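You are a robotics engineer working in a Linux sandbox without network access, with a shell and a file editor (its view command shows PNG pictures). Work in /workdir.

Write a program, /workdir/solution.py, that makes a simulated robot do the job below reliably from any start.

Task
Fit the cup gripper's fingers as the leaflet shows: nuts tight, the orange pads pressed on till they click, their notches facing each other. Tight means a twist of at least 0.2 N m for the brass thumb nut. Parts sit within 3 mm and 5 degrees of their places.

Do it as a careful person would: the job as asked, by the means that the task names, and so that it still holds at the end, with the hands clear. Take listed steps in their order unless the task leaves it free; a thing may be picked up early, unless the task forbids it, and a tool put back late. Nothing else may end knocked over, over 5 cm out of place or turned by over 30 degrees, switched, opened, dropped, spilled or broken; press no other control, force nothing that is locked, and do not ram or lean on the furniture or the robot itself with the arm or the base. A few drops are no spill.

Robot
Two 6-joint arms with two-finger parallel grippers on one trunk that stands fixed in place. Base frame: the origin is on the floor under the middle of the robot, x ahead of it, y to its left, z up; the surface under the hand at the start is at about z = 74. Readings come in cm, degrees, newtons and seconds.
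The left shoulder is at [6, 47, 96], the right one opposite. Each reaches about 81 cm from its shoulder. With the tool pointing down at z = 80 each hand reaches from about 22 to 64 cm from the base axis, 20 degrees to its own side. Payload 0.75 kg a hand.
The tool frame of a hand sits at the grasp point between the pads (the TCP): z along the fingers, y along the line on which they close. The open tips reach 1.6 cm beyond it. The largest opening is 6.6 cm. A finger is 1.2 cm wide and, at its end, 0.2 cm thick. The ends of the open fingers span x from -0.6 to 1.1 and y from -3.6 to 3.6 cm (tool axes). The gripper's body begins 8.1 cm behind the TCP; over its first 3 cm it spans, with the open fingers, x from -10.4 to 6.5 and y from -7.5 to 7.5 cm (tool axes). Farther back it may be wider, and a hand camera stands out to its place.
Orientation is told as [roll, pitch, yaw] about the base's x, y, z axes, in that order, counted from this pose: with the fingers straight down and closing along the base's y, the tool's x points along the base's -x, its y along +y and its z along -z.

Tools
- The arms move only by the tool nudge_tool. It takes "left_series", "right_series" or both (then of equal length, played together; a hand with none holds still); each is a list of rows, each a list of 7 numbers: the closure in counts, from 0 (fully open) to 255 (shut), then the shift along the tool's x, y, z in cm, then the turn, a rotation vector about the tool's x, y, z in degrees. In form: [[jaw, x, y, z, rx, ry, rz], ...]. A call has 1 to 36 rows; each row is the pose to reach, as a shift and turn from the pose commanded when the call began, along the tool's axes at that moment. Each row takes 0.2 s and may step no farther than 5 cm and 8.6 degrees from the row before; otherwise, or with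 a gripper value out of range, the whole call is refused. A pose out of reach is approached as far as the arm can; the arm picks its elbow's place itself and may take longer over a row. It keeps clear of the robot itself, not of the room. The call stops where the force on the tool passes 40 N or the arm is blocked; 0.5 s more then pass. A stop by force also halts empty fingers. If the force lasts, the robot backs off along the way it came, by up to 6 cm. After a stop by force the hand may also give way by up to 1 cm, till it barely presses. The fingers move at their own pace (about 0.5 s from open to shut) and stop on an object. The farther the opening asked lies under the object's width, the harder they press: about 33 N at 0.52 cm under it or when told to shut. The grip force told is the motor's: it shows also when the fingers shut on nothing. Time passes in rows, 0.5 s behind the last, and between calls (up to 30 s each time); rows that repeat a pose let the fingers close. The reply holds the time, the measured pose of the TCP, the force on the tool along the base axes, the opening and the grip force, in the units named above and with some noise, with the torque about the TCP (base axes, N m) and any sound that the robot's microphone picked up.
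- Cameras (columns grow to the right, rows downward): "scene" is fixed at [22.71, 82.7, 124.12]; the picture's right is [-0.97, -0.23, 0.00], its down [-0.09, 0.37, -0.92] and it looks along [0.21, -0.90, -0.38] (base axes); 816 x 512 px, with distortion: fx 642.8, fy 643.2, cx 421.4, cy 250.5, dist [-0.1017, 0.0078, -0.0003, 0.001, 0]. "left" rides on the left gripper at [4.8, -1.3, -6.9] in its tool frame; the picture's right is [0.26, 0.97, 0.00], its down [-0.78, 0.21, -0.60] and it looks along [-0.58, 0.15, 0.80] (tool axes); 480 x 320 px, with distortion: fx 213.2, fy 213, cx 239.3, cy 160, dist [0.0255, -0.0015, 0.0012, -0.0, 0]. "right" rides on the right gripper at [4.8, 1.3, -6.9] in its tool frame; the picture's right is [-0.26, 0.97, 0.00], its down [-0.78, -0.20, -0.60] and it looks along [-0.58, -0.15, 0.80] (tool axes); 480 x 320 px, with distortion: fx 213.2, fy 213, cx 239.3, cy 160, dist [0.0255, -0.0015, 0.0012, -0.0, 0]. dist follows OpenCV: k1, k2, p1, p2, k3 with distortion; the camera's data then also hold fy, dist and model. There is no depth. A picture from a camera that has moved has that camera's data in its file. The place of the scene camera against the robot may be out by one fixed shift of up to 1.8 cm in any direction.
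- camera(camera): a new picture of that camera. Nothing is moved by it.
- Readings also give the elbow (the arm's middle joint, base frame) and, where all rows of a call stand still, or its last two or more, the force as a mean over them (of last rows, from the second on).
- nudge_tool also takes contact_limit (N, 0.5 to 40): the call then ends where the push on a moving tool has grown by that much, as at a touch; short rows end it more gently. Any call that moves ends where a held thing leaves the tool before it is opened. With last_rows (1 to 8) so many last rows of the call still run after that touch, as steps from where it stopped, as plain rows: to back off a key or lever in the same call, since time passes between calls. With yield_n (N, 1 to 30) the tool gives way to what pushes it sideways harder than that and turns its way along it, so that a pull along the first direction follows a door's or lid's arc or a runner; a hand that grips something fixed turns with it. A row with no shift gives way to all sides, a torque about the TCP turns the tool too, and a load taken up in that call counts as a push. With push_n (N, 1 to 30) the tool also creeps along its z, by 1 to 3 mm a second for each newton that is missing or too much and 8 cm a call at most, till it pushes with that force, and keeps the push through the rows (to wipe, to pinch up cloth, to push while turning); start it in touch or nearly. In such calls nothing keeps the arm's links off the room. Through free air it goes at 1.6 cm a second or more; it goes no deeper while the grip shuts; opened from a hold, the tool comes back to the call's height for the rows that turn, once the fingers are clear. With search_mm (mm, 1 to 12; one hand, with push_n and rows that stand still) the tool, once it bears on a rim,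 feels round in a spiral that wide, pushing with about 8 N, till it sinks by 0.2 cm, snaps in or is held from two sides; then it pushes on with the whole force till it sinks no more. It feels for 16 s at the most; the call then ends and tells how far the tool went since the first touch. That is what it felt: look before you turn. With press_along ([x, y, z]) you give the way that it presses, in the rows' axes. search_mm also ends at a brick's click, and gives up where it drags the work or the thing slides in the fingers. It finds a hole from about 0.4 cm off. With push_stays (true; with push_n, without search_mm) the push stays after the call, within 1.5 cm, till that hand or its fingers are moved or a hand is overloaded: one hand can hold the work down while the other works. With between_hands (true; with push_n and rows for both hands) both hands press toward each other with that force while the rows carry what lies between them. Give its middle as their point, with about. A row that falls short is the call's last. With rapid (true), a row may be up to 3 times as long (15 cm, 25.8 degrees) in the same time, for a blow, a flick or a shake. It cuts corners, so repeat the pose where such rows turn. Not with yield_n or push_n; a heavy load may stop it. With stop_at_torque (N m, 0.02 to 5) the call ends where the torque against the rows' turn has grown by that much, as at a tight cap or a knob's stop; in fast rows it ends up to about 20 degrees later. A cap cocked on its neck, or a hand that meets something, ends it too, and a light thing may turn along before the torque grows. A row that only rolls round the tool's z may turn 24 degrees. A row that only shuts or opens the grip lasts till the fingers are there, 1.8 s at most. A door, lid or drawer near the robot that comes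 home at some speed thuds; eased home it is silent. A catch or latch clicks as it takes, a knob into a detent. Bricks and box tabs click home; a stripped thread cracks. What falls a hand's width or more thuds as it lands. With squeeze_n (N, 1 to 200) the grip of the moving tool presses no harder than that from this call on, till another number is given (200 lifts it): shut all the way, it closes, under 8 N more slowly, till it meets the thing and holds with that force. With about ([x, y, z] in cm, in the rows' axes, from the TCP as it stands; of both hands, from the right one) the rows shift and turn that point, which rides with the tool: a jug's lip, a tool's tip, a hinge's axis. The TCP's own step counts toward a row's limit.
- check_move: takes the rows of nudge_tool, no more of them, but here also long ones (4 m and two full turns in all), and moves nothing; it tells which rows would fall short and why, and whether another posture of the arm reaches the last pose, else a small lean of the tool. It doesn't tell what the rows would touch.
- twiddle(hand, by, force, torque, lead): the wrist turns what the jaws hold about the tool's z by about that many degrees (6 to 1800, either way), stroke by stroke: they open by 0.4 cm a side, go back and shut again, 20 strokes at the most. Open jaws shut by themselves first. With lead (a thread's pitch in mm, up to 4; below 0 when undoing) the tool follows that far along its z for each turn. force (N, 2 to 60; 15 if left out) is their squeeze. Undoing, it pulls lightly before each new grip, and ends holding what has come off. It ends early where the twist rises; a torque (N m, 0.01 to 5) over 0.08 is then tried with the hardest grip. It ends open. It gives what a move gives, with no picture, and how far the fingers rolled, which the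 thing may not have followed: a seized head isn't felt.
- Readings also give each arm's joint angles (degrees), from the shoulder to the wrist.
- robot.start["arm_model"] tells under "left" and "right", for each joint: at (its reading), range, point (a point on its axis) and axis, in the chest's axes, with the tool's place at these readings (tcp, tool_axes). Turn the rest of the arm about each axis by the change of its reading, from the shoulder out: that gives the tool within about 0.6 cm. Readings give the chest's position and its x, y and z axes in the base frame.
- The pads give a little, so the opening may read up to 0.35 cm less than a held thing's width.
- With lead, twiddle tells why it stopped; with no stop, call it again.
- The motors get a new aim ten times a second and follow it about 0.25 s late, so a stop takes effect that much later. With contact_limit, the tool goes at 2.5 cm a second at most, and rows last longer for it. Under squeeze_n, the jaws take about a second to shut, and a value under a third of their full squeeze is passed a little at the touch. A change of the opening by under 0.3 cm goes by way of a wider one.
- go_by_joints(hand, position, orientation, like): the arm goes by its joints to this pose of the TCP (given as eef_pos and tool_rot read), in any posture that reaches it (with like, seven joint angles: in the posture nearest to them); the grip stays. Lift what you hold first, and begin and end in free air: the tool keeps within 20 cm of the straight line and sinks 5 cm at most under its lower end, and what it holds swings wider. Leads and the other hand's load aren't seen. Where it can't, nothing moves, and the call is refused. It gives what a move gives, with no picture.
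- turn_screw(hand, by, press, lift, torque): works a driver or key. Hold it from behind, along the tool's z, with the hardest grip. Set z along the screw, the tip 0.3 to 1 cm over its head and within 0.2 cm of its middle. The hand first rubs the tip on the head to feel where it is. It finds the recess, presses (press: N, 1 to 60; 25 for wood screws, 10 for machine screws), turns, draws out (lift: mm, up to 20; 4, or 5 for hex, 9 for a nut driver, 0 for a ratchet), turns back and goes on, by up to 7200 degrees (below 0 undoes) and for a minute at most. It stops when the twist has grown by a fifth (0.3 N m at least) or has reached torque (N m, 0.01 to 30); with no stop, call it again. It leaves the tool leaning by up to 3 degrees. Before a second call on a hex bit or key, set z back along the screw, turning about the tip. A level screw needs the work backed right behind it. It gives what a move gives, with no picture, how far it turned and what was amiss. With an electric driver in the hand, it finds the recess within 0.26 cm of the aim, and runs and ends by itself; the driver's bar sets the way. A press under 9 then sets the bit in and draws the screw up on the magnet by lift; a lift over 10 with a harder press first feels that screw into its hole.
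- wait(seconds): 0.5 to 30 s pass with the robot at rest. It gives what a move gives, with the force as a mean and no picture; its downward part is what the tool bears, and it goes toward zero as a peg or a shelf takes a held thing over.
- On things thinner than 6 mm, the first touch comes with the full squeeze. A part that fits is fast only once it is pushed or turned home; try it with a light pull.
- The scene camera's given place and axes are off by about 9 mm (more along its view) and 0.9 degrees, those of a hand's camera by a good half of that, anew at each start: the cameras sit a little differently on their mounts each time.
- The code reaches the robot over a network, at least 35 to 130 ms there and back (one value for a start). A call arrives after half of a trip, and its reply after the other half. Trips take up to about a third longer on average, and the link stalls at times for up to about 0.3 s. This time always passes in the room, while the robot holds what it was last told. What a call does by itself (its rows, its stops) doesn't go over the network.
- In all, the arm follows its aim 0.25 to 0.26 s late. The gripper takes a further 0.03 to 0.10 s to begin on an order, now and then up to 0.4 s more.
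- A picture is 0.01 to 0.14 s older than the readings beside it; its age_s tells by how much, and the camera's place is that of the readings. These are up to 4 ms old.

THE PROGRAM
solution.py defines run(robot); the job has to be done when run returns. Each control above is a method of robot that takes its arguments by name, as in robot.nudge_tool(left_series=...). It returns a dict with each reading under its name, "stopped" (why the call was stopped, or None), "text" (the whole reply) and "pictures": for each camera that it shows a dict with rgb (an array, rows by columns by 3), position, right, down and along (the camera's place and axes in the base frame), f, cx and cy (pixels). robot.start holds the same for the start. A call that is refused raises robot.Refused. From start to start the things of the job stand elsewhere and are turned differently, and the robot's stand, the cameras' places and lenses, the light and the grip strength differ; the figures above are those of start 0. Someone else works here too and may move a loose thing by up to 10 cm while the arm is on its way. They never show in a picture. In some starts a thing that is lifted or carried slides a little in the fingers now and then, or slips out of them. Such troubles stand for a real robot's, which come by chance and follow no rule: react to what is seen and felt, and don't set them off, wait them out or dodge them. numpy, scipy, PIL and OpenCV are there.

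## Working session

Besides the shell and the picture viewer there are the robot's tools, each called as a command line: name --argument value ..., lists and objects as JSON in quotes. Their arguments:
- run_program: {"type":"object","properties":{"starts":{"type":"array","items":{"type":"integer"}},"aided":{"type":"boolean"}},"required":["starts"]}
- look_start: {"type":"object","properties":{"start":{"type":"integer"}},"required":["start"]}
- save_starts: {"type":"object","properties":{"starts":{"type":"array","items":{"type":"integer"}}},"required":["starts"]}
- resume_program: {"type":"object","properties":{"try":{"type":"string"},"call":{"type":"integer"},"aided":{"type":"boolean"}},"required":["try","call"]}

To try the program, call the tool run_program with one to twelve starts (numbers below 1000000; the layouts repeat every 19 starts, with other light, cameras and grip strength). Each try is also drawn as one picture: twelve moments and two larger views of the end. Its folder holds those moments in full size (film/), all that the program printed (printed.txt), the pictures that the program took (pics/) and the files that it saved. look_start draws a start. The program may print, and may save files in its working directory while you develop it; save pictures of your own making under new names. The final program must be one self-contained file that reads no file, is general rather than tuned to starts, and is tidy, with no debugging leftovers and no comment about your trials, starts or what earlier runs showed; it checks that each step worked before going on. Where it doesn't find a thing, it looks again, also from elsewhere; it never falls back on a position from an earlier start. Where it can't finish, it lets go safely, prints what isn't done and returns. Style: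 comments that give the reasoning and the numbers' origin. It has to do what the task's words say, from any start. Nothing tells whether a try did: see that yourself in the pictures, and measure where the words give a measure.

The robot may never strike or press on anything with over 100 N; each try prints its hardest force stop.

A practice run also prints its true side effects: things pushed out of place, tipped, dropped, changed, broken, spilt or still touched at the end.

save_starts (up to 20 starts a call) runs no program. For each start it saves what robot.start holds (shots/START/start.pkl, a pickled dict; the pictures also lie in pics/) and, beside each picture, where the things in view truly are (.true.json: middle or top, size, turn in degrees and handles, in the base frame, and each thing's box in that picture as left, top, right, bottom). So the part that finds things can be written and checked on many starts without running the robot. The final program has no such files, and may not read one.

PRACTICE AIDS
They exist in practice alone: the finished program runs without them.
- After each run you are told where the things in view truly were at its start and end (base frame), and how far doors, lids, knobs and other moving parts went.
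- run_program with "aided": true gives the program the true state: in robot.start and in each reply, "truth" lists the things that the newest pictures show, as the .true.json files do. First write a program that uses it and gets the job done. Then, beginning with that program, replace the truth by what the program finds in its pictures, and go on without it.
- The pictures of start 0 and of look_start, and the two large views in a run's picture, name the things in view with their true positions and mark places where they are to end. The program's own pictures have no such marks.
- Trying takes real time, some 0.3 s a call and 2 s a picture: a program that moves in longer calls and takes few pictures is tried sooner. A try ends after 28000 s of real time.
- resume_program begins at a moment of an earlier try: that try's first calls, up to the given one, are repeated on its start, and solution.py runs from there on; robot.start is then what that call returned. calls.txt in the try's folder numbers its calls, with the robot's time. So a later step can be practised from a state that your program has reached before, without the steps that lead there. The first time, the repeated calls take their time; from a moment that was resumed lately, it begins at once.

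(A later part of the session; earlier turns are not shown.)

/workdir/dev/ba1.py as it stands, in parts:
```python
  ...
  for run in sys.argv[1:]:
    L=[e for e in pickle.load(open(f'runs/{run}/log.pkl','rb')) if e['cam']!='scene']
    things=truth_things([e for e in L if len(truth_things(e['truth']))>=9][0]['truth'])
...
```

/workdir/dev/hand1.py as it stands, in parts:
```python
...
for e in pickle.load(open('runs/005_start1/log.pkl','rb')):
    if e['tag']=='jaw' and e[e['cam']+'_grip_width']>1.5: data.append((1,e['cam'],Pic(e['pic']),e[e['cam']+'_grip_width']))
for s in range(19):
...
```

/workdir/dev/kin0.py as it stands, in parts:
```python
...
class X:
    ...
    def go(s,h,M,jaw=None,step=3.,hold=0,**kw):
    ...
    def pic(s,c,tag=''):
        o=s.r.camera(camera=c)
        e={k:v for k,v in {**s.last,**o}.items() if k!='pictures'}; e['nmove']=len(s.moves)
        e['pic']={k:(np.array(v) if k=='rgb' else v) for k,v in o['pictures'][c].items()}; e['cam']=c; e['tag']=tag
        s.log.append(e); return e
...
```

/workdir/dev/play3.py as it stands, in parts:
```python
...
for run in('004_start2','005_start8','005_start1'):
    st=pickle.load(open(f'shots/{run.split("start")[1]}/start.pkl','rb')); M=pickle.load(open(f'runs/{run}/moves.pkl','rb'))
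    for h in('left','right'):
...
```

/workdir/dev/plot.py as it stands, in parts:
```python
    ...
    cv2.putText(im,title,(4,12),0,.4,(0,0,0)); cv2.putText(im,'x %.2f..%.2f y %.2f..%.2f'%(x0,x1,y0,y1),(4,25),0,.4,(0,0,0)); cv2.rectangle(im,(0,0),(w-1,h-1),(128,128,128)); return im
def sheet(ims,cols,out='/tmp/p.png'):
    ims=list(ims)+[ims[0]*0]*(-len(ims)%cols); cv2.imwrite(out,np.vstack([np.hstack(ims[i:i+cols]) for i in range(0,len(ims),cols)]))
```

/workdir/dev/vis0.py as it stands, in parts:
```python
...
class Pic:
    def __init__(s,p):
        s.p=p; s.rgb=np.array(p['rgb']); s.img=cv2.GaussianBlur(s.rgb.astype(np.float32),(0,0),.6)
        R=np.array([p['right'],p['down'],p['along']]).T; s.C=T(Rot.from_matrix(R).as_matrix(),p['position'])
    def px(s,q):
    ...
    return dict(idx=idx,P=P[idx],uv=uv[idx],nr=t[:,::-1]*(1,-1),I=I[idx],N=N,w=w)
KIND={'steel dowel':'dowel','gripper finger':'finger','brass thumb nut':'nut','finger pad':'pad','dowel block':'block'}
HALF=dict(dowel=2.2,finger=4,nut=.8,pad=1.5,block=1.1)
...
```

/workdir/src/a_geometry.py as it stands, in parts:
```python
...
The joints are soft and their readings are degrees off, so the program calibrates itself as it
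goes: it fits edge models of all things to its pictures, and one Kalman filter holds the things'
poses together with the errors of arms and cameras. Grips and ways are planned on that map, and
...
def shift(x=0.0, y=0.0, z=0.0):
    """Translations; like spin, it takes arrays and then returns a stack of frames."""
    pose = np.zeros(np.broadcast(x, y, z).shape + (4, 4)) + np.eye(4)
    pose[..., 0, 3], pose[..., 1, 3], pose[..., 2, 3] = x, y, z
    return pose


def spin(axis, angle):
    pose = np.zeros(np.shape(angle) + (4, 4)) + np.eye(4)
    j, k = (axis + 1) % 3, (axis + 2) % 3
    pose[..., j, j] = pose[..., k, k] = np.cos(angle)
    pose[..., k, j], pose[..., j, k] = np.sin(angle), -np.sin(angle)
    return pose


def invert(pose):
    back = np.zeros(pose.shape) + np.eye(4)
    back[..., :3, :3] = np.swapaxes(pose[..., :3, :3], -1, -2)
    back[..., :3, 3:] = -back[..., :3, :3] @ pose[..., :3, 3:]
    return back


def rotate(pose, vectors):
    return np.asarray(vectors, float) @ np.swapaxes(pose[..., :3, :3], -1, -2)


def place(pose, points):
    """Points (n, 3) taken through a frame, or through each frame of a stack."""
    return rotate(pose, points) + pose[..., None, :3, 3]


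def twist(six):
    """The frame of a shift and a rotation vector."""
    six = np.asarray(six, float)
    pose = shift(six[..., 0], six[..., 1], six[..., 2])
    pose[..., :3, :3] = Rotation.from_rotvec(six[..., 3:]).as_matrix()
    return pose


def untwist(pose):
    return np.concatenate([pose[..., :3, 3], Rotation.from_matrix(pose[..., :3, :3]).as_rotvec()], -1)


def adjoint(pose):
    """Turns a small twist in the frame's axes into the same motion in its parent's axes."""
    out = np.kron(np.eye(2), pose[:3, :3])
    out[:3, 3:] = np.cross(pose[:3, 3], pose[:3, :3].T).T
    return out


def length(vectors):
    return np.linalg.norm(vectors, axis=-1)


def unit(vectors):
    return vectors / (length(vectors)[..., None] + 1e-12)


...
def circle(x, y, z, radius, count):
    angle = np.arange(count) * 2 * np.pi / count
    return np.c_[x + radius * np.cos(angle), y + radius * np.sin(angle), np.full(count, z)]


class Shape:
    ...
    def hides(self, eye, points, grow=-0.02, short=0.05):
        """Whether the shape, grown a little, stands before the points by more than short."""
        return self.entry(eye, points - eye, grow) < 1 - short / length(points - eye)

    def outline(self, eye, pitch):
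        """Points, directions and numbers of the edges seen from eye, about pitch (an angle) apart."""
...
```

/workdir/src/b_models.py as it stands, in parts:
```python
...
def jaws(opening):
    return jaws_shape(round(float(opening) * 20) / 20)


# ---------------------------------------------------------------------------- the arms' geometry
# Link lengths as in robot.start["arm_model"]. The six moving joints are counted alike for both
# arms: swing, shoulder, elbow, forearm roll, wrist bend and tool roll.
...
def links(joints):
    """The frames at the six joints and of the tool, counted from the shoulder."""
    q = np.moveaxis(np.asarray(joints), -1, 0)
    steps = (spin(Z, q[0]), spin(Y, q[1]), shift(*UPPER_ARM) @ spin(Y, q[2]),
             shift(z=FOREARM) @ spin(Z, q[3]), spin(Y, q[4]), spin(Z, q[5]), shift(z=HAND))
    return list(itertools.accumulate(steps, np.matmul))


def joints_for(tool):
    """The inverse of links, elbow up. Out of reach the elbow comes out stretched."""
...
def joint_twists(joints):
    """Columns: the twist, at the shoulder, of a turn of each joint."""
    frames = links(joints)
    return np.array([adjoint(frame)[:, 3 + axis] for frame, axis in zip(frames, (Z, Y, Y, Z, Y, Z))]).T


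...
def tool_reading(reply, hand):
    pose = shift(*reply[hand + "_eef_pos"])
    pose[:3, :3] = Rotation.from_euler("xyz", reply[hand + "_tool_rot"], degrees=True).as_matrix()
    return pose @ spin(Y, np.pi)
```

```bash
cd /workdir && cat > src/c_vision.py <<'E'
# ------------------------------------------------------------------------------------- pictures

class Picture:
    """One picture, with the camera's pose as read and, once it is fitted, as it truly was."""

    SLANTS = 8  # edge directions that are told apart

    def __init__(self, camera, data):
        self.camera = camera
        self.image = cv2.GaussianBlur(np.array(data["rgb"], np.float32), (0, 0), 0.6)
        self.size = np.array(self.image.shape[1::-1])
        self.focal = np.array([data["f"], data.get("fy", data["f"])])
        self.centre = np.array([data["cx"], data["cy"]])
        self.distortion = np.array(data.get("dist", np.zeros(5)), float)
        self.read = shift(*data["position"])
        axes = np.array([data["right"], data["down"], data["along"]]).T
        self.read[:3, :3] = Rotation.from_matrix(axes).as_matrix()
        self.pose = self.read
        self.joints = None  # of the arm that carries the camera
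        self.robot_parts = []  # (shape, pose in the camera's frame) of what the robot hides

    def project(self, points):
        """Pixels of points given in the camera's frame (OpenCV's lens model)."""
        depth = np.maximum(points[..., 2], 1e-3)
        x, y = (points[..., 0] / depth).clip(-2, 2), (points[..., 1] / depth).clip(-2, 2)
        (k1, k2, p1, p2), r2 = self.distortion[:4], x * x + y * y
        radial = 1 + r2 * (k1 + k2 * r2)
        return np.stack([x * radial + 2 * p1 * x * y + p2 * (r2 + 2 * x * x),
                         y * radial + 2 * p2 * x * y + p1 * (r2 + 2 * y * y)], -1) * self.focal + self.centre

    def contains(self, pixels):
        return ((pixels > 3) & (pixels < self.size - 4)).all(-1)

    def index(self, pixels):
        whole = (pixels + 0.5).astype(int).clip(0, self.size - 1)
        return whole[..., 1], whole[..., 0]

    def slant(self, across):
        return np.round(np.arctan2(across[..., 1], across[..., 0]) / np.pi * self.SLANTS).astype(int) % self.SLANTS

    def normals(self, points, directions):
        along = unit(self.project(points + 0.01 * directions) - self.project(points))
        return along[..., ::-1] * (1, -1)

    def edge_maps(self):
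        """For each direction, how clearly (0 to 1) an edge runs that way; 6 grey levels a pixel give a half."""
        gx, gy = (cv2.Sobel(self.image, -1, dx, 1 - dx, scale=1 / 8) for dx in (1, 0))
        xx, xy, yy = (cv2.transform(a * b, np.ones((1, 3))) for a, b in ((gx, gx), (gx, gy), (gy, gy)))
        angles = np.arange(self.SLANTS) * np.pi / self.SLANTS
        across = np.sqrt(np.abs([xx * c * c + 2 * xy * c * s + yy * s * s for c, s in
                                 zip(np.cos(angles), np.sin(angles))]), dtype=np.float32)
        clear = np.maximum(across - 1.2 * np.roll(across, self.SLANTS // 2, 0) - 1.0, 0)
        return clear / (clear + 6)

    def tint(self, kind):
        """Where the picture has the kind's colour. Log ratios red/green and green/blue are -0.2, 0.13
        on the mat, 0.0, 0.06 on steel, 0.2, 1.25 on brass and 0.6, 1.0 on the pads."""
        red, green, blue = cv2.split(np.log(self.image + 1))
        warm, yellow = red - green, green - blue
        if kind == "pad":
            return (warm > 0.42) & (yellow > 0.45)
        if kind == "nut":
            return (warm > 0.0) & (warm < 0.42) & (yellow > 0.55)
        return (warm > -0.11) & (warm < 0.2) & (yellow < 0.3) & (green > np.log(40))

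    def nearest_edges(self, pixels, normals, reach):
        """The way along each normal to the likeliest edge (NaN for none), and that edge's contrast."""
        steps = np.arange(-reach - 1, reach + 1.01, 0.5)
        line = pixels[:, None] + steps[:, None] * normals[:, None]
        profile = sum(cv2.remap(self.image, np.float32(line + k * normals[:, None, ::-1] * (1, -1)), None,
                                cv2.INTER_LINEAR, borderMode=cv2.BORDER_REPLICATE) for k in (-1, 0, 1)) / 3
        slope = length(profile[:, 2:] - profile[:, :-2]) / np.sqrt(3)
        before, here, after, steps = slope[:, :-2], slope[:, 1:-1], slope[:, 2:], steps[2:-2]
        peak = (here >= before) & (here > after) & (here > 3.0)  # the grain gives up to 3 grey levels
        best = np.arange(len(here)), (peak * np.sqrt(here) * np.exp(-0.5 * (steps / (0.6 * reach)) ** 2)).argmax(1)
        fine = 0.25 * (before - after)[best] / np.minimum((before - 2 * here + after)[best], -1e-6)
        return np.where(peak[best], steps[best[1]] + fine, np.nan), here[best]


class Fit:
    """A shape fitted to the edges of one picture, starting from an expected pose and its spread."""

    def __init__(self, picture, shape, expected, spread, blockers):
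        self.picture, self.shape, self.expected, self.blockers = picture, shape, expected, blockers
        self.spread, self.offset = spread, np.zeros(6)
        self.count = self.match = 0
        self.sample()
        if self.count >= 8:
            self.blur = np.sqrt(np.einsum("ij,jk,ik->i", self.slopes, spread, self.slopes).mean())
            if self.blur > 1.5:
                self.rough_search()
            for reach in (3.5, 2.5, 2.0):
                if self.sample() >= 8:
                    self.refine(reach)

    @property
    def pose(self):
        return self.expected @ twist(self.offset)

    def sample(self):
        """Picks edge points 3 pixels apart that nothing hides, and how the pose moves them."""
        picture, pose = self.picture, self.pose
        points, directions, ids = self.shape.outline(invert(pose)[:3, 3], 3 / picture.focal[0])
        seen = place(pose, points)
        keep = np.flatnonzero(picture.contains(picture.project(seen)))
        for shape, where in self.blockers:
            back = invert(where)
            keep = keep[~shape.hides(back[:3, 3], place(back, seen[keep]), grow=0.08, short=0.3)]
        self.points, self.ids, self.count, self.match = points[keep], ids[keep], len(keep), 0
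        self.pixels = picture.project(seen[keep])
        self.normals = picture.normals(seen[keep], rotate(pose, directions[keep]))
        moved = picture.project(place(pose @ twist(1e-4 * np.eye(6)), self.points))
        self.slopes = ((moved - self.pixels) * self.normals).sum(-1).T / 1e-4
        return self.count

    def rough_search(self):
        """Draws poses from the spread and closes in on those whose edges lie on the picture's."""
        picture, every = self.picture, slice(None, None, self.count // 150 + 1)
        points, slants = self.points[every], picture.slant(self.normals[every])
        low = (self.pixels.min(0) - 4 * self.blur - 12).astype(int).clip(0)
        high = (self.pixels.max(0) + 4 * self.blur + 12).astype(int).clip(None, picture.size)
        maps = picture.edges[:, low[1]:high[1], low[0]:high[0]]
        maps = [m - cv2.blur(m, (21, 21)) for m in maps]  # clutter counts for nothing
        random, spread = np.random.default_rng(0), 2 * self.spread
        for width in np.geomspace(np.clip(self.blur / 3, 1.2, 4), 1, 4 if self.blur < 5 else 8):
            soft = np.array([cv2.GaussianBlur(m, (0, 0), width) for m in maps])
            tries = random.multivariate_normal(self.offset, spread, 500 if self.blur < 5 else 2000, check_valid="ignore")
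            pixels = picture.project(place(self.expected @ twist(tries), points))
            column, row = np.moveaxis((pixels - low + 0.5).astype(int).clip(0, high - low - 1), -1, 0)
            best = tries[np.argsort(-soft[slants, row, column].sum(1))[:30]]
            self.offset, spread = best[:4].mean(0), 1.3 * np.cov(best.T)

    def refine(self, reach):
        """One robust least-squares step. Shading shifts a whole edge by some 0.35 pixels, so an edge
        counts as two measurements at most; edges that crowd each other are easily mistaken."""
        gaps, contrast = self.picture.nearest_edges(self.pixels, self.normals, reach)
        found, gaps = np.isfinite(gaps), np.nan_to_num(gaps)
        weights = found * contrast / (contrast + 8) / np.maximum(np.bincount(self.ids)[self.ids] / 2, 2) / 0.35 ** 2
        pairs = cKDTree(self.pixels).query_pairs(3.5, output_type="ndarray")
        a, b = pairs.T
        crowded = (self.ids[a] != self.ids[b]) & (abs((self.normals[a] * self.normals[b]).sum(1)) > 0.9)
        weights[pairs[crowded].ravel()] *= 0.2
        wanted = gaps + self.slopes @ self.offset
        for _ in range(6):
            robust = weights / (1 + ((wanted - self.slopes @ self.offset) / (reach / 4)) ** 2)
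            self.information = self.slopes.T @ (self.slopes * robust[:, None])
            self.offset = self.spread @ np.linalg.solve(np.eye(6) + self.information @ self.spread,
                                                        self.slopes.T @ (robust * wanted))
        left = wanted - self.slopes @ self.offset
        self.pull = self.slopes.T @ (robust * left)
        self.surprise = np.sqrt(abs(self.offset @ self.pull))  # in standard deviations of the spread
        self.hits = found & (abs(left) < 1.0)
        self.match = self.hits.mean()


# -------------------------------------------------------------------------------------- the map

class Thing:
    def __init__(self, kind):
        self.kind, self.shape = kind, SHAPES[kind]
        self.holder = None  # the hand that carries it; its pose is then kept in the tool frame
        self.fitted = False
        self.sight = None  # True or False where the last picture showed it, or showed it missing


class Map:
    """Poses of things, cameras and arms in one Kalman filter. Each entry has six error terms.

    A hand camera truly is at base * links(readings + offsets) * sway * mount. Base, offsets and
    mount are fixed for a start. Sway is the little that they leave, and fades as the arm moves.
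    """

    SWAY = np.r_[[0.05] * 3, [0.12 * DEG] * 3]

    def __init__(self, start):
        self.frames, self.slots, self.spread, self.things = {}, {}, np.zeros((0, 0)), []
        self.shoulders, self.mounts, self.offsets, self.last_tool = {}, {}, {}, {}
        # The spreads are the task's figures for cameras and readings, taken a little wide.
        self.enter("scene", Picture("scene", start["pictures"]["scene"]).read, [0.8, 0.8, 1.2] + [0.9 * DEG] * 3)
        for hand in ("left", "right"):
            self.shoulders[hand] = shift(*np.add(start["chest position"], start["arm_model"][hand]["point"][1]))
            self.mounts[hand] = invert(tool_reading(start, hand)) @ Picture(hand, start["pictures"][hand]).read
            self.offsets[hand], self.last_tool[hand] = np.zeros(6), np.eye(4)
            self.enter((hand, "base"), self.shoulders[hand], [0.5] * 3 + [0.3 * DEG] * 3)
            self.enter((hand, "offsets"), None, np.array([0.8, 0.8, 0.8, 1.2, 2.5, 3.5]) * DEG)
            self.enter((hand, "sway"), np.eye(4), self.SWAY)
            self.enter((hand, "mount"), self.mounts[hand], [0.35, 0.35, 0.6] + [0.35 * DEG] * 3)

    def enter(self, key, pose, deviations):
        """Sets an entry, unrelated to all others."""
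        if key not in self.slots:
            self.slots[key] = slice(len(self.spread), len(self.spread) + 6)
            self.spread = np.pad(self.spread, (0, 6))
        slot = self.slots[key]
        self.frames[key] = pose
        self.spread[slot] = self.spread[:, slot] = 0
        self.spread[slot, slot] = np.diag(np.square(deviations))

    def loosen(self, thing, slide, rise, tilt, turn):
        """Admits that a thing may have moved: sideways, up, and about level and upright axes."""
        pose = self.pose(thing)
        axes = adjoint(invert(pose) @ shift(*place(pose, [thing.shape.middle])[0]))
        if thing.kind in ROUND:
            axes[5] = 0
        slot = self.slots[thing]
        self.spread[slot, slot] += axes @ np.diag(np.square([slide, slide, rise, tilt, tilt, turn])) @ axes.T

    def put(self, thing, pose, *looseness):
        if thing not in self.things:
            self.things.append(thing)
        thing.holder = None
        self.enter(thing, pose, np.zeros(6))
        self.loosen(thing, *looseness)

    def tool(self, hand, joints):
        return self.frames[hand, "base"] @ links(joints + self.offsets[hand])[-1] @ self.frames[hand, "sway"]

    def joints(self, hand, tools):
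        """The joint readings at which the tool truly has these poses."""
        from_base = invert(self.frames[hand, "base"]) @ tools @ invert(self.frames[hand, "sway"])
        return joints_for(from_base) - self.offsets[hand]

    def pose(self, thing):
        return self.last_tool[thing.holder] @ self.frames[thing] if thing.holder else self.frames[thing]

    def camera(self, picture):
        hand = picture.camera
        return self.frames[hand] if hand == "scene" else self.tool(hand, picture.joints) @ self.frames[hand, "mount"]

    def moved(self, hand, joints):
        """Takes note of an arm's move: its sway is another one after some 15 cm or 40 degrees."""
        way = untwist(invert(self.last_tool[hand]) @ self.tool(hand, joints))
        keep, slot = np.exp(-length(way[:3]) / 15 - length(way[3:]) / (40 * DEG)), self.slots[hand, "sway"]
        self.frames[hand, "sway"] = twist(keep * untwist(self.frames[hand, "sway"]))
        self.spread[slot] *= keep
        self.spread[:, slot] *= keep
        self.spread[slot, slot] += np.diag((1 - keep ** 2) * self.SWAY ** 2)
        self.last_tool[hand] = self.tool(hand, joints)

    def effect(self, key, pose):
        """The twist that the error terms give an entry which stands at this pose."""
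        out = np.zeros((6, len(self.spread)))
        out[:, self.slots[key]] = adjoint(pose)
        return out

    def tool_effect(self, hand, joints):
        base = self.frames[hand, "base"]
        out = self.effect((hand, "base"), base) + self.effect((hand, "sway"), self.tool(hand, joints))
        out[:, self.slots[hand, "offsets"]] = adjoint(base) @ joint_twists(joints + self.offsets[hand])
        return out

    def in_view(self, picture, thing):
        """A thing's pose in a camera's frame (for None, the tool's), and how the error terms move it."""
        hand = picture.camera
        if thing is None or thing.holder == hand:
            mount = self.frames[hand, "mount"]
            pose = np.eye(4) if thing is None else self.frames[thing]
            effect = (0 if thing is None else self.effect(thing, pose)) - self.effect((hand, "mount"), mount)
            return invert(mount) @ pose, adjoint(invert(pose)) @ effect
        camera, pose = self.camera(picture), self.frames[thing]
        effect = self.effect(thing, pose) - self.effect(hand if hand == "scene" else (hand, "mount"), camera)
        if hand != "scene":
            effect -= self.tool_effect(hand, picture.joints)
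        return invert(camera) @ pose, adjoint(invert(pose)) @ effect

    def hand_over(self, thing, hand, joints):
        """A thing goes into a hand's frame when it is gripped, and out of it when it is let go."""
        sign, tool, pose = (1 if thing.holder else -1), self.tool(hand, joints), self.pose(thing)
        change = np.eye(len(self.spread))
        change[self.slots[thing]] += sign * adjoint(invert(pose)) @ self.tool_effect(hand, joints)
        self.spread = change @ self.spread @ change.T
        self.frames[thing], thing.holder = (pose, None) if thing.holder else (invert(tool) @ pose, hand)

    def fit(self, picture, thing):
        expected, effect = self.in_view(picture, thing)
        spread = effect @ self.spread @ effect.T
        if thing is None:
            return Fit(picture, OPEN_JAWS, expected, spread, [])
        others = [other for other in self.things if other is not thing and other.holder in (None, picture.camera)]
        back = invert(self.camera(picture))
        blockers = picture.robot_parts + [(other.shape, back @ self.pose(other)) for other in others]
        return Fit(picture, thing.shape, expected, spread, blockers)

    def absorb(self, fit, thing):
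        """The filter's update, made twice over since the first errors are large."""
        total = np.zeros(len(self.spread))
        for _ in range(2):
            pose, effect = self.in_view(fit.picture, thing)
            gain = self.spread @ effect.T @ np.linalg.inv(np.eye(6) + fit.information @ effect @ self.spread @ effect.T)
            step = gain @ (fit.pull - fit.information @ (untwist(invert(fit.pose) @ pose) - effect @ total)) - total
            total += step
            for key, slot in self.slots.items():
                if self.frames[key] is None:
                    self.offsets[key[0]] = self.offsets[key[0]] + step[slot]
                else:
                    self.frames[key] = self.frames[key] @ twist(step[slot])
        self.spread -= gain @ fit.information @ effect @ self.spread
        self.spread = (self.spread + self.spread.T) / 2
        if fit.picture.joints is not None:
            self.last_tool[fit.picture.camera] = self.tool(fit.picture.camera, fit.picture.joints)

    def study(self, camera, data, opening=None):
        """Fits all that is known to a new picture, large things first, and returns the picture."""
        picture = Picture(camera, data)
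        picture.edges = picture.edge_maps()
        if camera != "scene":
            picture.joints = joints_for(invert(self.shoulders[camera]) @ picture.read @ invert(self.mounts[camera]))
            self.moved(camera, picture.joints)
            if opening > FULL_OPENING - 0.1:  # the open fingers show where the camera sits on the hand
                fit = self.fit(picture, None)
                if fit.match > 0.6 and fit.surprise < 6:
                    self.absorb(fit, None)
            picture.robot_parts = [(jaws(opening), invert(self.frames[camera, "mount"]))]
        for thing in sorted(self.things, key=lambda thing: list(SHAPES).index(thing.kind)):
            self.check(picture, thing)
        picture.pose = self.camera(picture)
        return picture

    def check(self, picture, thing):
        """Takes a thing's fit if it is good; a poor one in plain view means that the thing is gone."""
        thing.sight = None
        if thing.holder not in (None, picture.camera):
            return
        fit = self.fit(picture, thing)
        if fit.count < 8 or fit.blur > fit.count / 3:  # too little shows to be told from its surroundings
            return
        if fit.match > 0.5 and fit.surprise < 5:
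            self.absorb(fit, thing)
            thing.sight = True
        elif fit.count > 20:
            thing.sight = False


E
cat > dev/lib.py <<'E'
import glob,pickle,sys,time,json,os
import numpy as np
np.set_printoptions(suppress=True,linewidth=220,precision=2)
for _f in sorted(glob.glob('/workdir/src/*.py')): exec(compile(open(_f).read(),_f,'exec'))
KIND={'steel dowel':'dowel','gripper finger':'finger','brass thumb nut':'nut','finger pad':'pad','dowel block':'block','leaflet':'leaflet'}
HALF=dict(dowel=2.2,finger=4,nut=.8,pad=1.5,block=1.1)
def truth_things(tr):
    out=[]
    for t in tr:
        k=KIND.get(t['name'])
        if k=='leaflet': out.append((k,shift(*t['centre'][:2],74)@spin(Z,(t['yaw']+90)*DEG)@shift(-9.65)))
        elif k:
            M=shift(*t['centre'])@spin(Z,(t['yaw']+90*(k=='block'))*DEG)@spin(X,np.pi/2*(t['tilt']>45))@shift(z=-HALF[k]); out.append((k,M))
            if k=='block': out.append(('body',shift(*(np.array(t['centre'])+[3.5,-21.5,-1.1]))))
    return out
def dots(im,uv,col,s):
    for u in uv: cv2.circle(im,(int(round((u[0]+.5)*s*4-2)),int(round((u[1]+.5)*s*4-2))),3,col,-1,cv2.LINE_AA,2)
def drawfits(pic,fits,s=2,title=''):
    im=cv2.resize(pic.image[...,::-1].clip(0,255).astype(np.uint8),None,fx=s,fy=s,interpolation=cv2.INTER_CUBIC)
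    for sh,M in pic.robot_parts:
        uv=pic.project(place(M,sh.wire)); dots(im,uv[pic.contains(uv)],(255,128,0),s)
    for f in fits:
        if f.count>=8 and hasattr(f,'hits') and len(f.hits)==len(f.pixels):
            dots(im,f.pixels[f.hits],(0,255,0),s); dots(im,f.pixels[~f.hits],(0,0,255),s)
            cv2.putText(im,'%.2f/%.1f'%(f.match,f.surprise),tuple(int(v*s) for v in f.pixels[f.pixels[:,1].argmin()]),0,.4,(0,255,255))
    cv2.putText(im,title,(3,14),0,.5,(255,255,255)); return im
def sheet(ims,cols,out='/tmp/p.png'):
    H,W=max(i.shape[0] for i in ims),max(i.shape[1] for i in ims); ims=[np.pad(i,((0,H-i.shape[0]),(0,W-i.shape[1]),(0,0))) for i in ims]
    ims=list(ims)+[ims[0]*0]*(-len(ims)%cols); cv2.imwrite(out,np.vstack([np.hstack(ims[i:i+cols]) for i in range(0,len(ims),cols)]))
FITS=[]
_fit=Map.fit
def _logfit(self,p,t):
    f=_fit(self,p,t); f.kind=t.kind if t else 'jaws'; FITS.append(f); return f
Map.fit=_logfit
E
cat > dev/t_ekf.py <<'E'
exec(open('/workdir/dev/lib.py').read())
run=sys.argv[1]; st=pickle.load(open(f'shots/{run.split("start")[1]}/start.pkl','rb')); L=pickle.load(open(f'runs/{run}/log.pkl','rb'))
m=Map(st); tr=truth_things([e for e in L if len(truth_things(e['truth']))>=10][0]['truth']); rng=np.random.default_rng(1); TR={}
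for k,M in tr:
    t=Thing(k); TR[t]=M; m.put(t,shift(*rng.normal(0,.3,2))@M,.5,.03,.2*DEG,4*DEG)
ims=[]
for e in [dict(cam='scene',pic=st['pictures']['scene'])]+[dict(cam=h,pic=st['pictures'][h]) for h in('left','right')]+L:
    FITS.clear(); t0=time.time(); p=m.study(e['cam'],e['pic'],e.get(e['cam']+'_grip_width',6.6))
    print(len(ims),e['cam'][0],'%.1fs'%(time.time()-t0),' '.join('%s:%d/%.2f/%.1f/%.1f'%(f.kind[:2],f.count,f.match,f.blur,f.surprise) for f in FITS if f.match))
    ims.append(drawfits(p,FITS,2 if e['cam']!='scene' else 1.15,str(len(ims))))
for t in m.things: print(t.kind,m.pose(t)[:3,3]-TR[t][:3,3],np.sqrt(np.diag(m.spread)[m.slots[t]]))
for h in('left','right'): print(m.offsets[h]/DEG,untwist(invert(m.shoulders[h])@m.frames[h,'base'])*[1,1,1,57,57,57],untwist(invert(m.mounts[h])@m.frames[h,'mount'])*[1,1,1,57,57,57])
sheet([ims[int(i)] for i in sys.argv[2].split(',')],2)
E
python3 dev/t_ekf.py 004_start2 0,1,5,9,14,30 | cut -c1-230
```

```text
0 s 0.5s bo:408/0.80/12.5/1.4 le:211/0.45/6.9/2.2 bl:75/0.96/2.6/0.5 fi:189/0.90/5.0/0.8 fi:163/0.79/3.8/1.1 pa:45/0.98/3.7/0.8 pa:55/0.78/3.0/0.4 nu:35/0.91/2.9/0.4 nu:36/0.81/3.1/0.3 do:23/0.70/3.5/0.7 do:22/0.91/2.2/1.8
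1 l 0.3s ja:131/0.96/11.2/1.7 bo:186/0.89/11.6/1.2 le:54/1.00/3.3/0.5 bl:80/0.81/0.8/1.1 pa:35/1.00/0.9/2.1 pa:36/0.92/0.6/0.3 nu:26/0.77/0.7/0.4 do:11/0.73/0.7/0.7 do:17/0.18/0.7/0.6
2 r 0.3s ja:134/0.99/11.0/2.3 bo:234/0.76/18.9/1.0 le:63/0.78/1.2/0.5 fi:97/0.72/0.9/1.2 fi:110/0.82/0.4/0.4 pa:42/0.98/0.3/0.2 do:10/1.00/0.5/1.1
3 l 0.1s ja:131/0.99/0.3/0.6 bo:317/0.76/3.2/1.3 le:151/0.84/0.7/0.5 fi:29/0.93/0.6/1.2 pa:17/0.76/0.3/0.1
4 l 0.1s ja:131/0.95/0.2/0.3 bo:275/0.96/1.5/2.2 le:102/0.74/0.6/0.6 fi:14/0.43/0.5/0.6 fi:27/0.74/0.3/0.7 pa:48/0.67/0.3/0.7
5 l 0.1s ja:131/0.96/0.2/0.2 bo:465/0.85/1.0/0.7 le:98/0.66/0.6/0.9 fi:34/0.68/0.2/0.3 fi:56/0.68/0.2/0.8 nu:29/0.83/0.4/0.3 nu:24/0.88/0.6/0.3 do:9/0.44/0.3/0.2
6 l 0.1s ja:131/0.98/0.1/0.2 bo:379/0.94/0.6/0.5 le:121/0.59/0.4/0.4 fi:45/0.78/0.2/0.6 nu:27/0.81/0.3/0.2 nu:23/0.87/0.4/0.4 do:14/0.50/0.3/0.5
7 l 0.1s ja:131/0.95/0.1/0.1 bo:318/0.97/0.7/0.8 le:57/0.89/0.3/0.4 fi:72/0.82/0.2/0.2 fi:44/0.66/0.2/0.3 pa:50/0.92/0.1/0.4 nu:33/0.85/0.3/0.1 nu:29/0.86/0.3/0.3 do:17/0.65/0.3/0.4
8 l 0.1s ja:131/0.97/0.1/0.3 bo:261/0.97/1.2/1.3 le:90/0.54/0.4/0.6 bl:85/0.86/0.5/1.3
9 l 0.1s ja:131/0.95/0.1/0.1 bo:430/0.74/1.1/0.9 le:85/0.59/0.5/0.7 pa:8/1.00/0.4/0.3
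10 l 0.1s ja:131/0.96/0.1/0.3 bo:282/0.94/0.9/1.1 le:106/0.76/0.4/0.7 bl:97/0.92/0.3/0.5 pa:23/0.78/0.5/1.2
11 l 0.1s ja:131/0.98/0.1/0.1 bo:342/0.82/0.9/0.7 le:162/0.76/0.4/1.1 fi:31/0.87/0.4/0.3 pa:34/0.76/0.2/0.1
12 l 0.1s ja:131/0.94/0.1/0.1 bo:258/0.86/0.7/0.8 le:103/0.65/0.3/0.8 fi:58/0.69/0.4/0.3 fi:22/0.77/0.2/0.5 pa:62/0.79/0.2/0.4
13 l 0.1s ja:131/0.95/0.1/0.2 bo:293/0.96/1.1/1.5 le:101/0.70/0.3/0.6 bl:38/0.97/0.3/0.7
14 l 0.1s ja:131/0.94/0.1/0.2 bo:375/0.82/0.7/1.0 le:34/0.94/0.3/0.4 fi:79/0.71/0.2/0.1 fi:49/0.84/0.2/0.6 pa:40/0.95/0.1/0.3 nu:29/0.76/0.2/0.2 nu:25/0.84/0.3/0.3 do:19/0.58/0.2/0.1
15 l 0.1s ja:131/0.98/0.1/0.1 bo:206/0.99/1.0/0.9 le:116/0.66/0.5/1.2 pa:50/0.86/0.4/1.1
16 l 0.1s ja:131/0.98/0.1/0.2 bo:411/0.84/0.9/0.5 le:132/0.66/0.3/1.0
17 l 0.1s ja:131/0.98/0.1/0.1 bo:548/0.79/0.8/1.6 le:22/1.00/0.4/0.5 bl:72/0.99/0.4/0.5 fi:14/0.71/0.3/0.5 pa:11/0.91/0.2/0.1 pa:52/0.81/0.3/0.5 nu:35/0.74/0.2/0.1 nu:31/0.84/0.2/0.3 do:25/0.76/0.9/1.0
18 l 0.1s ja:131/0.96/0.1/0.2 bo:564/0.81/0.8/0.8 fi:65/0.89/0.3/1.5 fi:38/0.74/0.3/0.3 pa:22/0.95/0.1/0.2 nu:40/0.82/0.2/0.2 nu:36/0.78/0.2/0.6 do:14/0.86/0.2/0.2 do:25/0.76/0.4/1.6
19 l 0.1s ja:131/0.97/0.1/0.1 bo:470/0.82/0.7/0.4 le:48/0.96/0.4/0.3 fi:94/0.90/0.3/0.6 pa:47/0.87/0.1/0.5 pa:50/0.90/0.3/1.3 nu:32/0.78/0.1/0.1 nu:29/0.79/0.2/0.2 do:13/0.92/0.2/0.2 do:22/0.77/0.3/0.1
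20 l 0.1s ja:131/1.00/0.1/0.1 bo:603/0.80/0.7/1.4 le:15/1.00/0.5/0.8 bl:43/0.84/0.4/1.4 fi:54/0.94/0.2/0.6 pa:44/0.89/0.1/0.3 nu:37/0.86/0.2/0.3 nu:32/0.81/0.2/0.4 do:11/1.00/0.2/0.2
21 l 0.1s ja:131/0.93/0.1/0.2 bo:529/0.88/0.7/0.7 le:21/1.00/0.4/0.0 bl:46/0.80/0.4/0.4 fi:16/1.00/0.3/0.4 fi:38/0.76/0.2/0.5 pa:26/0.88/0.1/0.4 nu:39/0.79/0.2/0.3 nu:33/0.76/0.2/0.3 do:16/0.75/0.2/0.3 do:14/0.50/0.3/0.5
22 l 0.1s ja:131/1.00/0.1/0.1 bo:178/0.85/0.8/0.9 le:14/1.00/0.4/0.6 bl:109/0.82/0.2/0.5 pa:62/0.85/0.3/0.5
23 l 0.1s ja:131/0.97/0.1/0.1 bo:473/0.83/0.6/0.4 le:114/0.81/0.3/1.0 fi:32/0.66/0.2/0.4 nu:30/0.90/0.3/0.4 nu:14/0.86/0.3/0.3 do:13/0.62/0.2/0.0 do:8/0.50/0.3/0.6
24 l 0.1s ja:131/0.95/0.1/0.1 bo:607/0.85/0.7/0.3 le:39/1.00/0.4/0.2 bl:44/0.84/0.3/0.8 fi:34/0.76/0.2/0.4 nu:39/0.87/0.2/0.3 nu:33/0.79/0.2/0.5 do:14/0.86/0.2/0.2 do:24/0.88/0.2/0.8
25 r 0.1s ja:134/0.93/0.3/0.3 bo:242/0.92/2.6/1.8 le:106/0.73/0.5/1.6 pa:33/0.70/0.4/1.0 do:18/0.83/0.2/0.3
26 r 0.1s ja:134/0.97/0.2/0.4 bo:216/0.93/1.9/1.6 le:151/0.83/0.5/0.9 fi:30/0.67/0.7/0.2 fi:97/0.80/0.2/1.1
27 r 0.1s ja:134/0.99/0.2/0.3 bo:458/0.84/0.9/1.9 le:39/1.00/0.2/0.6 fi:113/0.85/0.2/1.3
28 r 0.1s ja:134/0.99/0.1/0.1 bo:517/0.83/0.9/2.3 le:26/1.00/0.3/0.1 bl:16/1.00/0.2/0.4 pa:41/0.68/0.2/0.4 nu:31/0.87/0.2/0.5 nu:29/0.83/0.3/0.8 do:16/0.88/0.2/0.4 do:11/0.82/0.1/0.8
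29 r 0.1s ja:134/1.00/0.1/0.2 bo:446/0.89/1.1/2.8 le:92/0.84/0.3/0.7 fi:100/0.91/0.3/0.7 fi:19/1.00/0.1/0.3 pa:56/0.88/0.1/0.6 do:8/1.00/0.2/0.1
30 r 0.1s ja:134/0.96/0.1/0.2 bo:379/0.84/0.7/0.7 le:60/0.75/0.3/0.2 do:15/0.80/0.2/0.4
31 r 0.1s ja:134/0.98/0.1/0.2 bo:366/0.89/0.9/1.2 le:169/0.50/0.4/1.2 bl:37/0.97/0.3/0.8 fi:83/0.90/0.3/1.6
32 r 0.1s ja:134/0.96/0.1/0.1 bo:395/0.87/0.6/0.8 le:126/0.67/0.3/0.5 bl:29/0.97/0.2/0.7 fi:32/0.78/0.3/0.7 pa:41/0.73/0.3/0.5 do:19/0.63/0.2/0.5
33 r 0.1s ja:134/0.99/0.1/0.1 bo:296/0.96/0.7/2.0 le:41/0.54/0.3/0.3 bl:55/0.95/0.2/0.8 pa:49/0.80/0.2/0.4 nu:9/1.00/0.3/0.2 do:21/0.57/0.2/0.6
34 r 0.1s ja:134/0.93/0.1/0.2 bo:429/0.92/1.0/1.9 le:143/0.52/0.4/1.1 bl:25/1.00/0.3/0.4 fi:104/0.82/0.3/1.5
35 r 0.1s ja:134/0.94/0.1/0.1 bo:428/0.95/0.8/1.1 le:116/0.73/0.2/0.7 bl:37/1.00/0.2/0.3 fi:73/0.88/0.2/0.8
36 r 0.1s ja:134/1.00/0.1/0.2 bo:428/0.92/0.9/1.6 le:64/0.92/0.2/0.3 fi:23/0.91/0.2/0.5
37 r 0.1s ja:134/0.96/0.1/0.1 bo:284/0.92/0.9/1.2 le:92/0.80/0.3/0.5 fi:41/0.93/0.3/0.5 do:15/0.73/0.3/0.4
38 r 0.1s ja:134/0.95/0.1/0.1 bo:369/0.98/0.9/1.3 le:55/0.87/0.3/1.2 fi:132/0.80/0.2/1.2
39 r 0.1s ja:134/0.99/0.1/0.1 bo:531/0.88/0.8/2.6 le:29/1.00/0.3/0.4 bl:34/0.91/0.2/0.5 fi:61/0.87/0.3/0.8 pa:23/0.65/0.2/0.2 nu:36/0.86/0.1/0.1 nu:33/0.76/0.2/0.3 do:20/0.85/0.1/0.3
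40 r 0.1s ja:134/0.98/0.1/0.1 bo:273/0.99/1.1/1.3 le:32/1.00/0.3/0.7 fi:144/0.91/0.2/1.1
41 r 0.1s ja:134/0.95/0.1/0.1 bo:490/0.93/0.7/3.1 le:32/0.91/0.4/1.1 fi:18/0.94/0.4/0.9 fi:40/0.80/0.2/0.3 pa:51/0.73/0.2/1.1 nu:39/0.77/0.1/0.1 nu:34/0.82/0.2/0.1 do:15/0.87/0.2/0.1 do:21/0.62/0.1/0.3
42 r 0.1s ja:134/0.96/0.1/0.1 bo:445/0.97/0.7/2.2 le:15/1.00/0.3/0.1 fi:113/0.94/0.3/1.5 fi:120/0.88/0.1/0.4 pa:52/0.87/0.1/0.1 nu:34/0.82/0.1/0.1 nu:12/0.92/0.2/0.1 do:13/0.85/0.1/0.3 do:20/0.70/0.2/0.5
43 r 0.1s ja:134/0.96/0.1/0.1 bo:307/0.95/0.5/1.7 le:34/0.91/0.3/0.5 fi:83/0.89/0.2/0.6 fi:110/0.87/0.1/0.6 pa:49/0.88/0.1/0.2 nu:33/0.79/0.2/0.3 nu:30/0.80/0.2/0.3 do:13/0.77/0.2/0.2
44 r 0.1s ja:134/0.99/0.1/0.1 bo:431/0.95/0.7/2.1 le:42/0.79/0.3/0.2 bl:39/1.00/0.2/0.4 fi:34/0.97/0.5/0.4 pa:54/0.78/0.1/0.5 pa:45/0.78/0.1/0.3 nu:34/0.76/0.1/0.1 do:14/0.86/0.1/0.1 do:19/0.89/0.1/0.2
45 r 0.1s ja:134/0.94/0.1/0.1 bo:572/0.83/0.7/1.8 le:43/0.86/0.3/0.6 bl:28/1.00/0.3/0.2 fi:48/0.85/0.4/0.9 fi:25/0.80/0.1/0.3 pa:20/0.95/0.1/0.2 pa:8/0.75/0.2/0.1 nu:42/0.86/0.1/0.2 do:11/0.82/0.1/0.1 do:23/0.52/0.1/0.4
46 r 0.1s ja:134/0.96/0.1/0.1 bo:488/0.87/0.5/1.0 le:45/0.89/0.3/0.5 fi:41/0.85/0.4/1.0 fi:53/0.79/0.1/0.4 pa:50/0.78/0.2/0.4 nu:38/0.82/0.1/0.1 nu:34/0.79/0.2/0.0 do:12/0.83/0.1/0.1 do:21/0.62/0.1/0.4
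dowel [ 0.01  0.06 -0.02] [0.14 0.14 0.02 0.   0.   0.  ]
finger [0.   0.02 0.01] [0.16 0.14 0.02 0.   0.   0.  ]
dowel [ 0.04 -0.5  -0.02] [0.14 0.02 0.15 0.   0.01 0.  ]
finger [-0.04  0.01 -0.04] [0.14 0.16 0.02 0.   0.   0.  ]
nut [-0.03  0.14  0.01] [0.14 0.14 0.02 0.   0.   0.  ]
pad [-0.02  0.04 -0.02] [0.14 0.14 0.02 0.   0.   0.01]
nut [0.   0.08 0.02] [0.14 0.14 0.02 0.   0.   0.  ]
pad [0.03 0.12 0.01] [0.14 0.16 0.02 0.   0.   0.01]
block [ 0.02  0.12 -0.03] [0.17 0.14 0.02 0.   0.   0.  ]
body [-0.01  0.09  0.01] [0.14 0.14 0.01 0.   0.   0.  ]
leaflet [0.15 0.28 0.08] [0.14 0.17 0.03 0.   0.   0.  ]
[-0.16  0.62 -0.67  0.81  0.71 -3.08] [-0.06 -0.05  0.32  0.03  0.09 -0.02] [-0.33  0.16  0.32  0.23  0.41  0.48]
[-0.39  0.11  0.17  0.83 -0.24  2.1 ] [-0.    0.06  0.17  0.15  0.09 -0.05] [ 0.62  0.16  0.77  0.15  0.15 -0.16]
```

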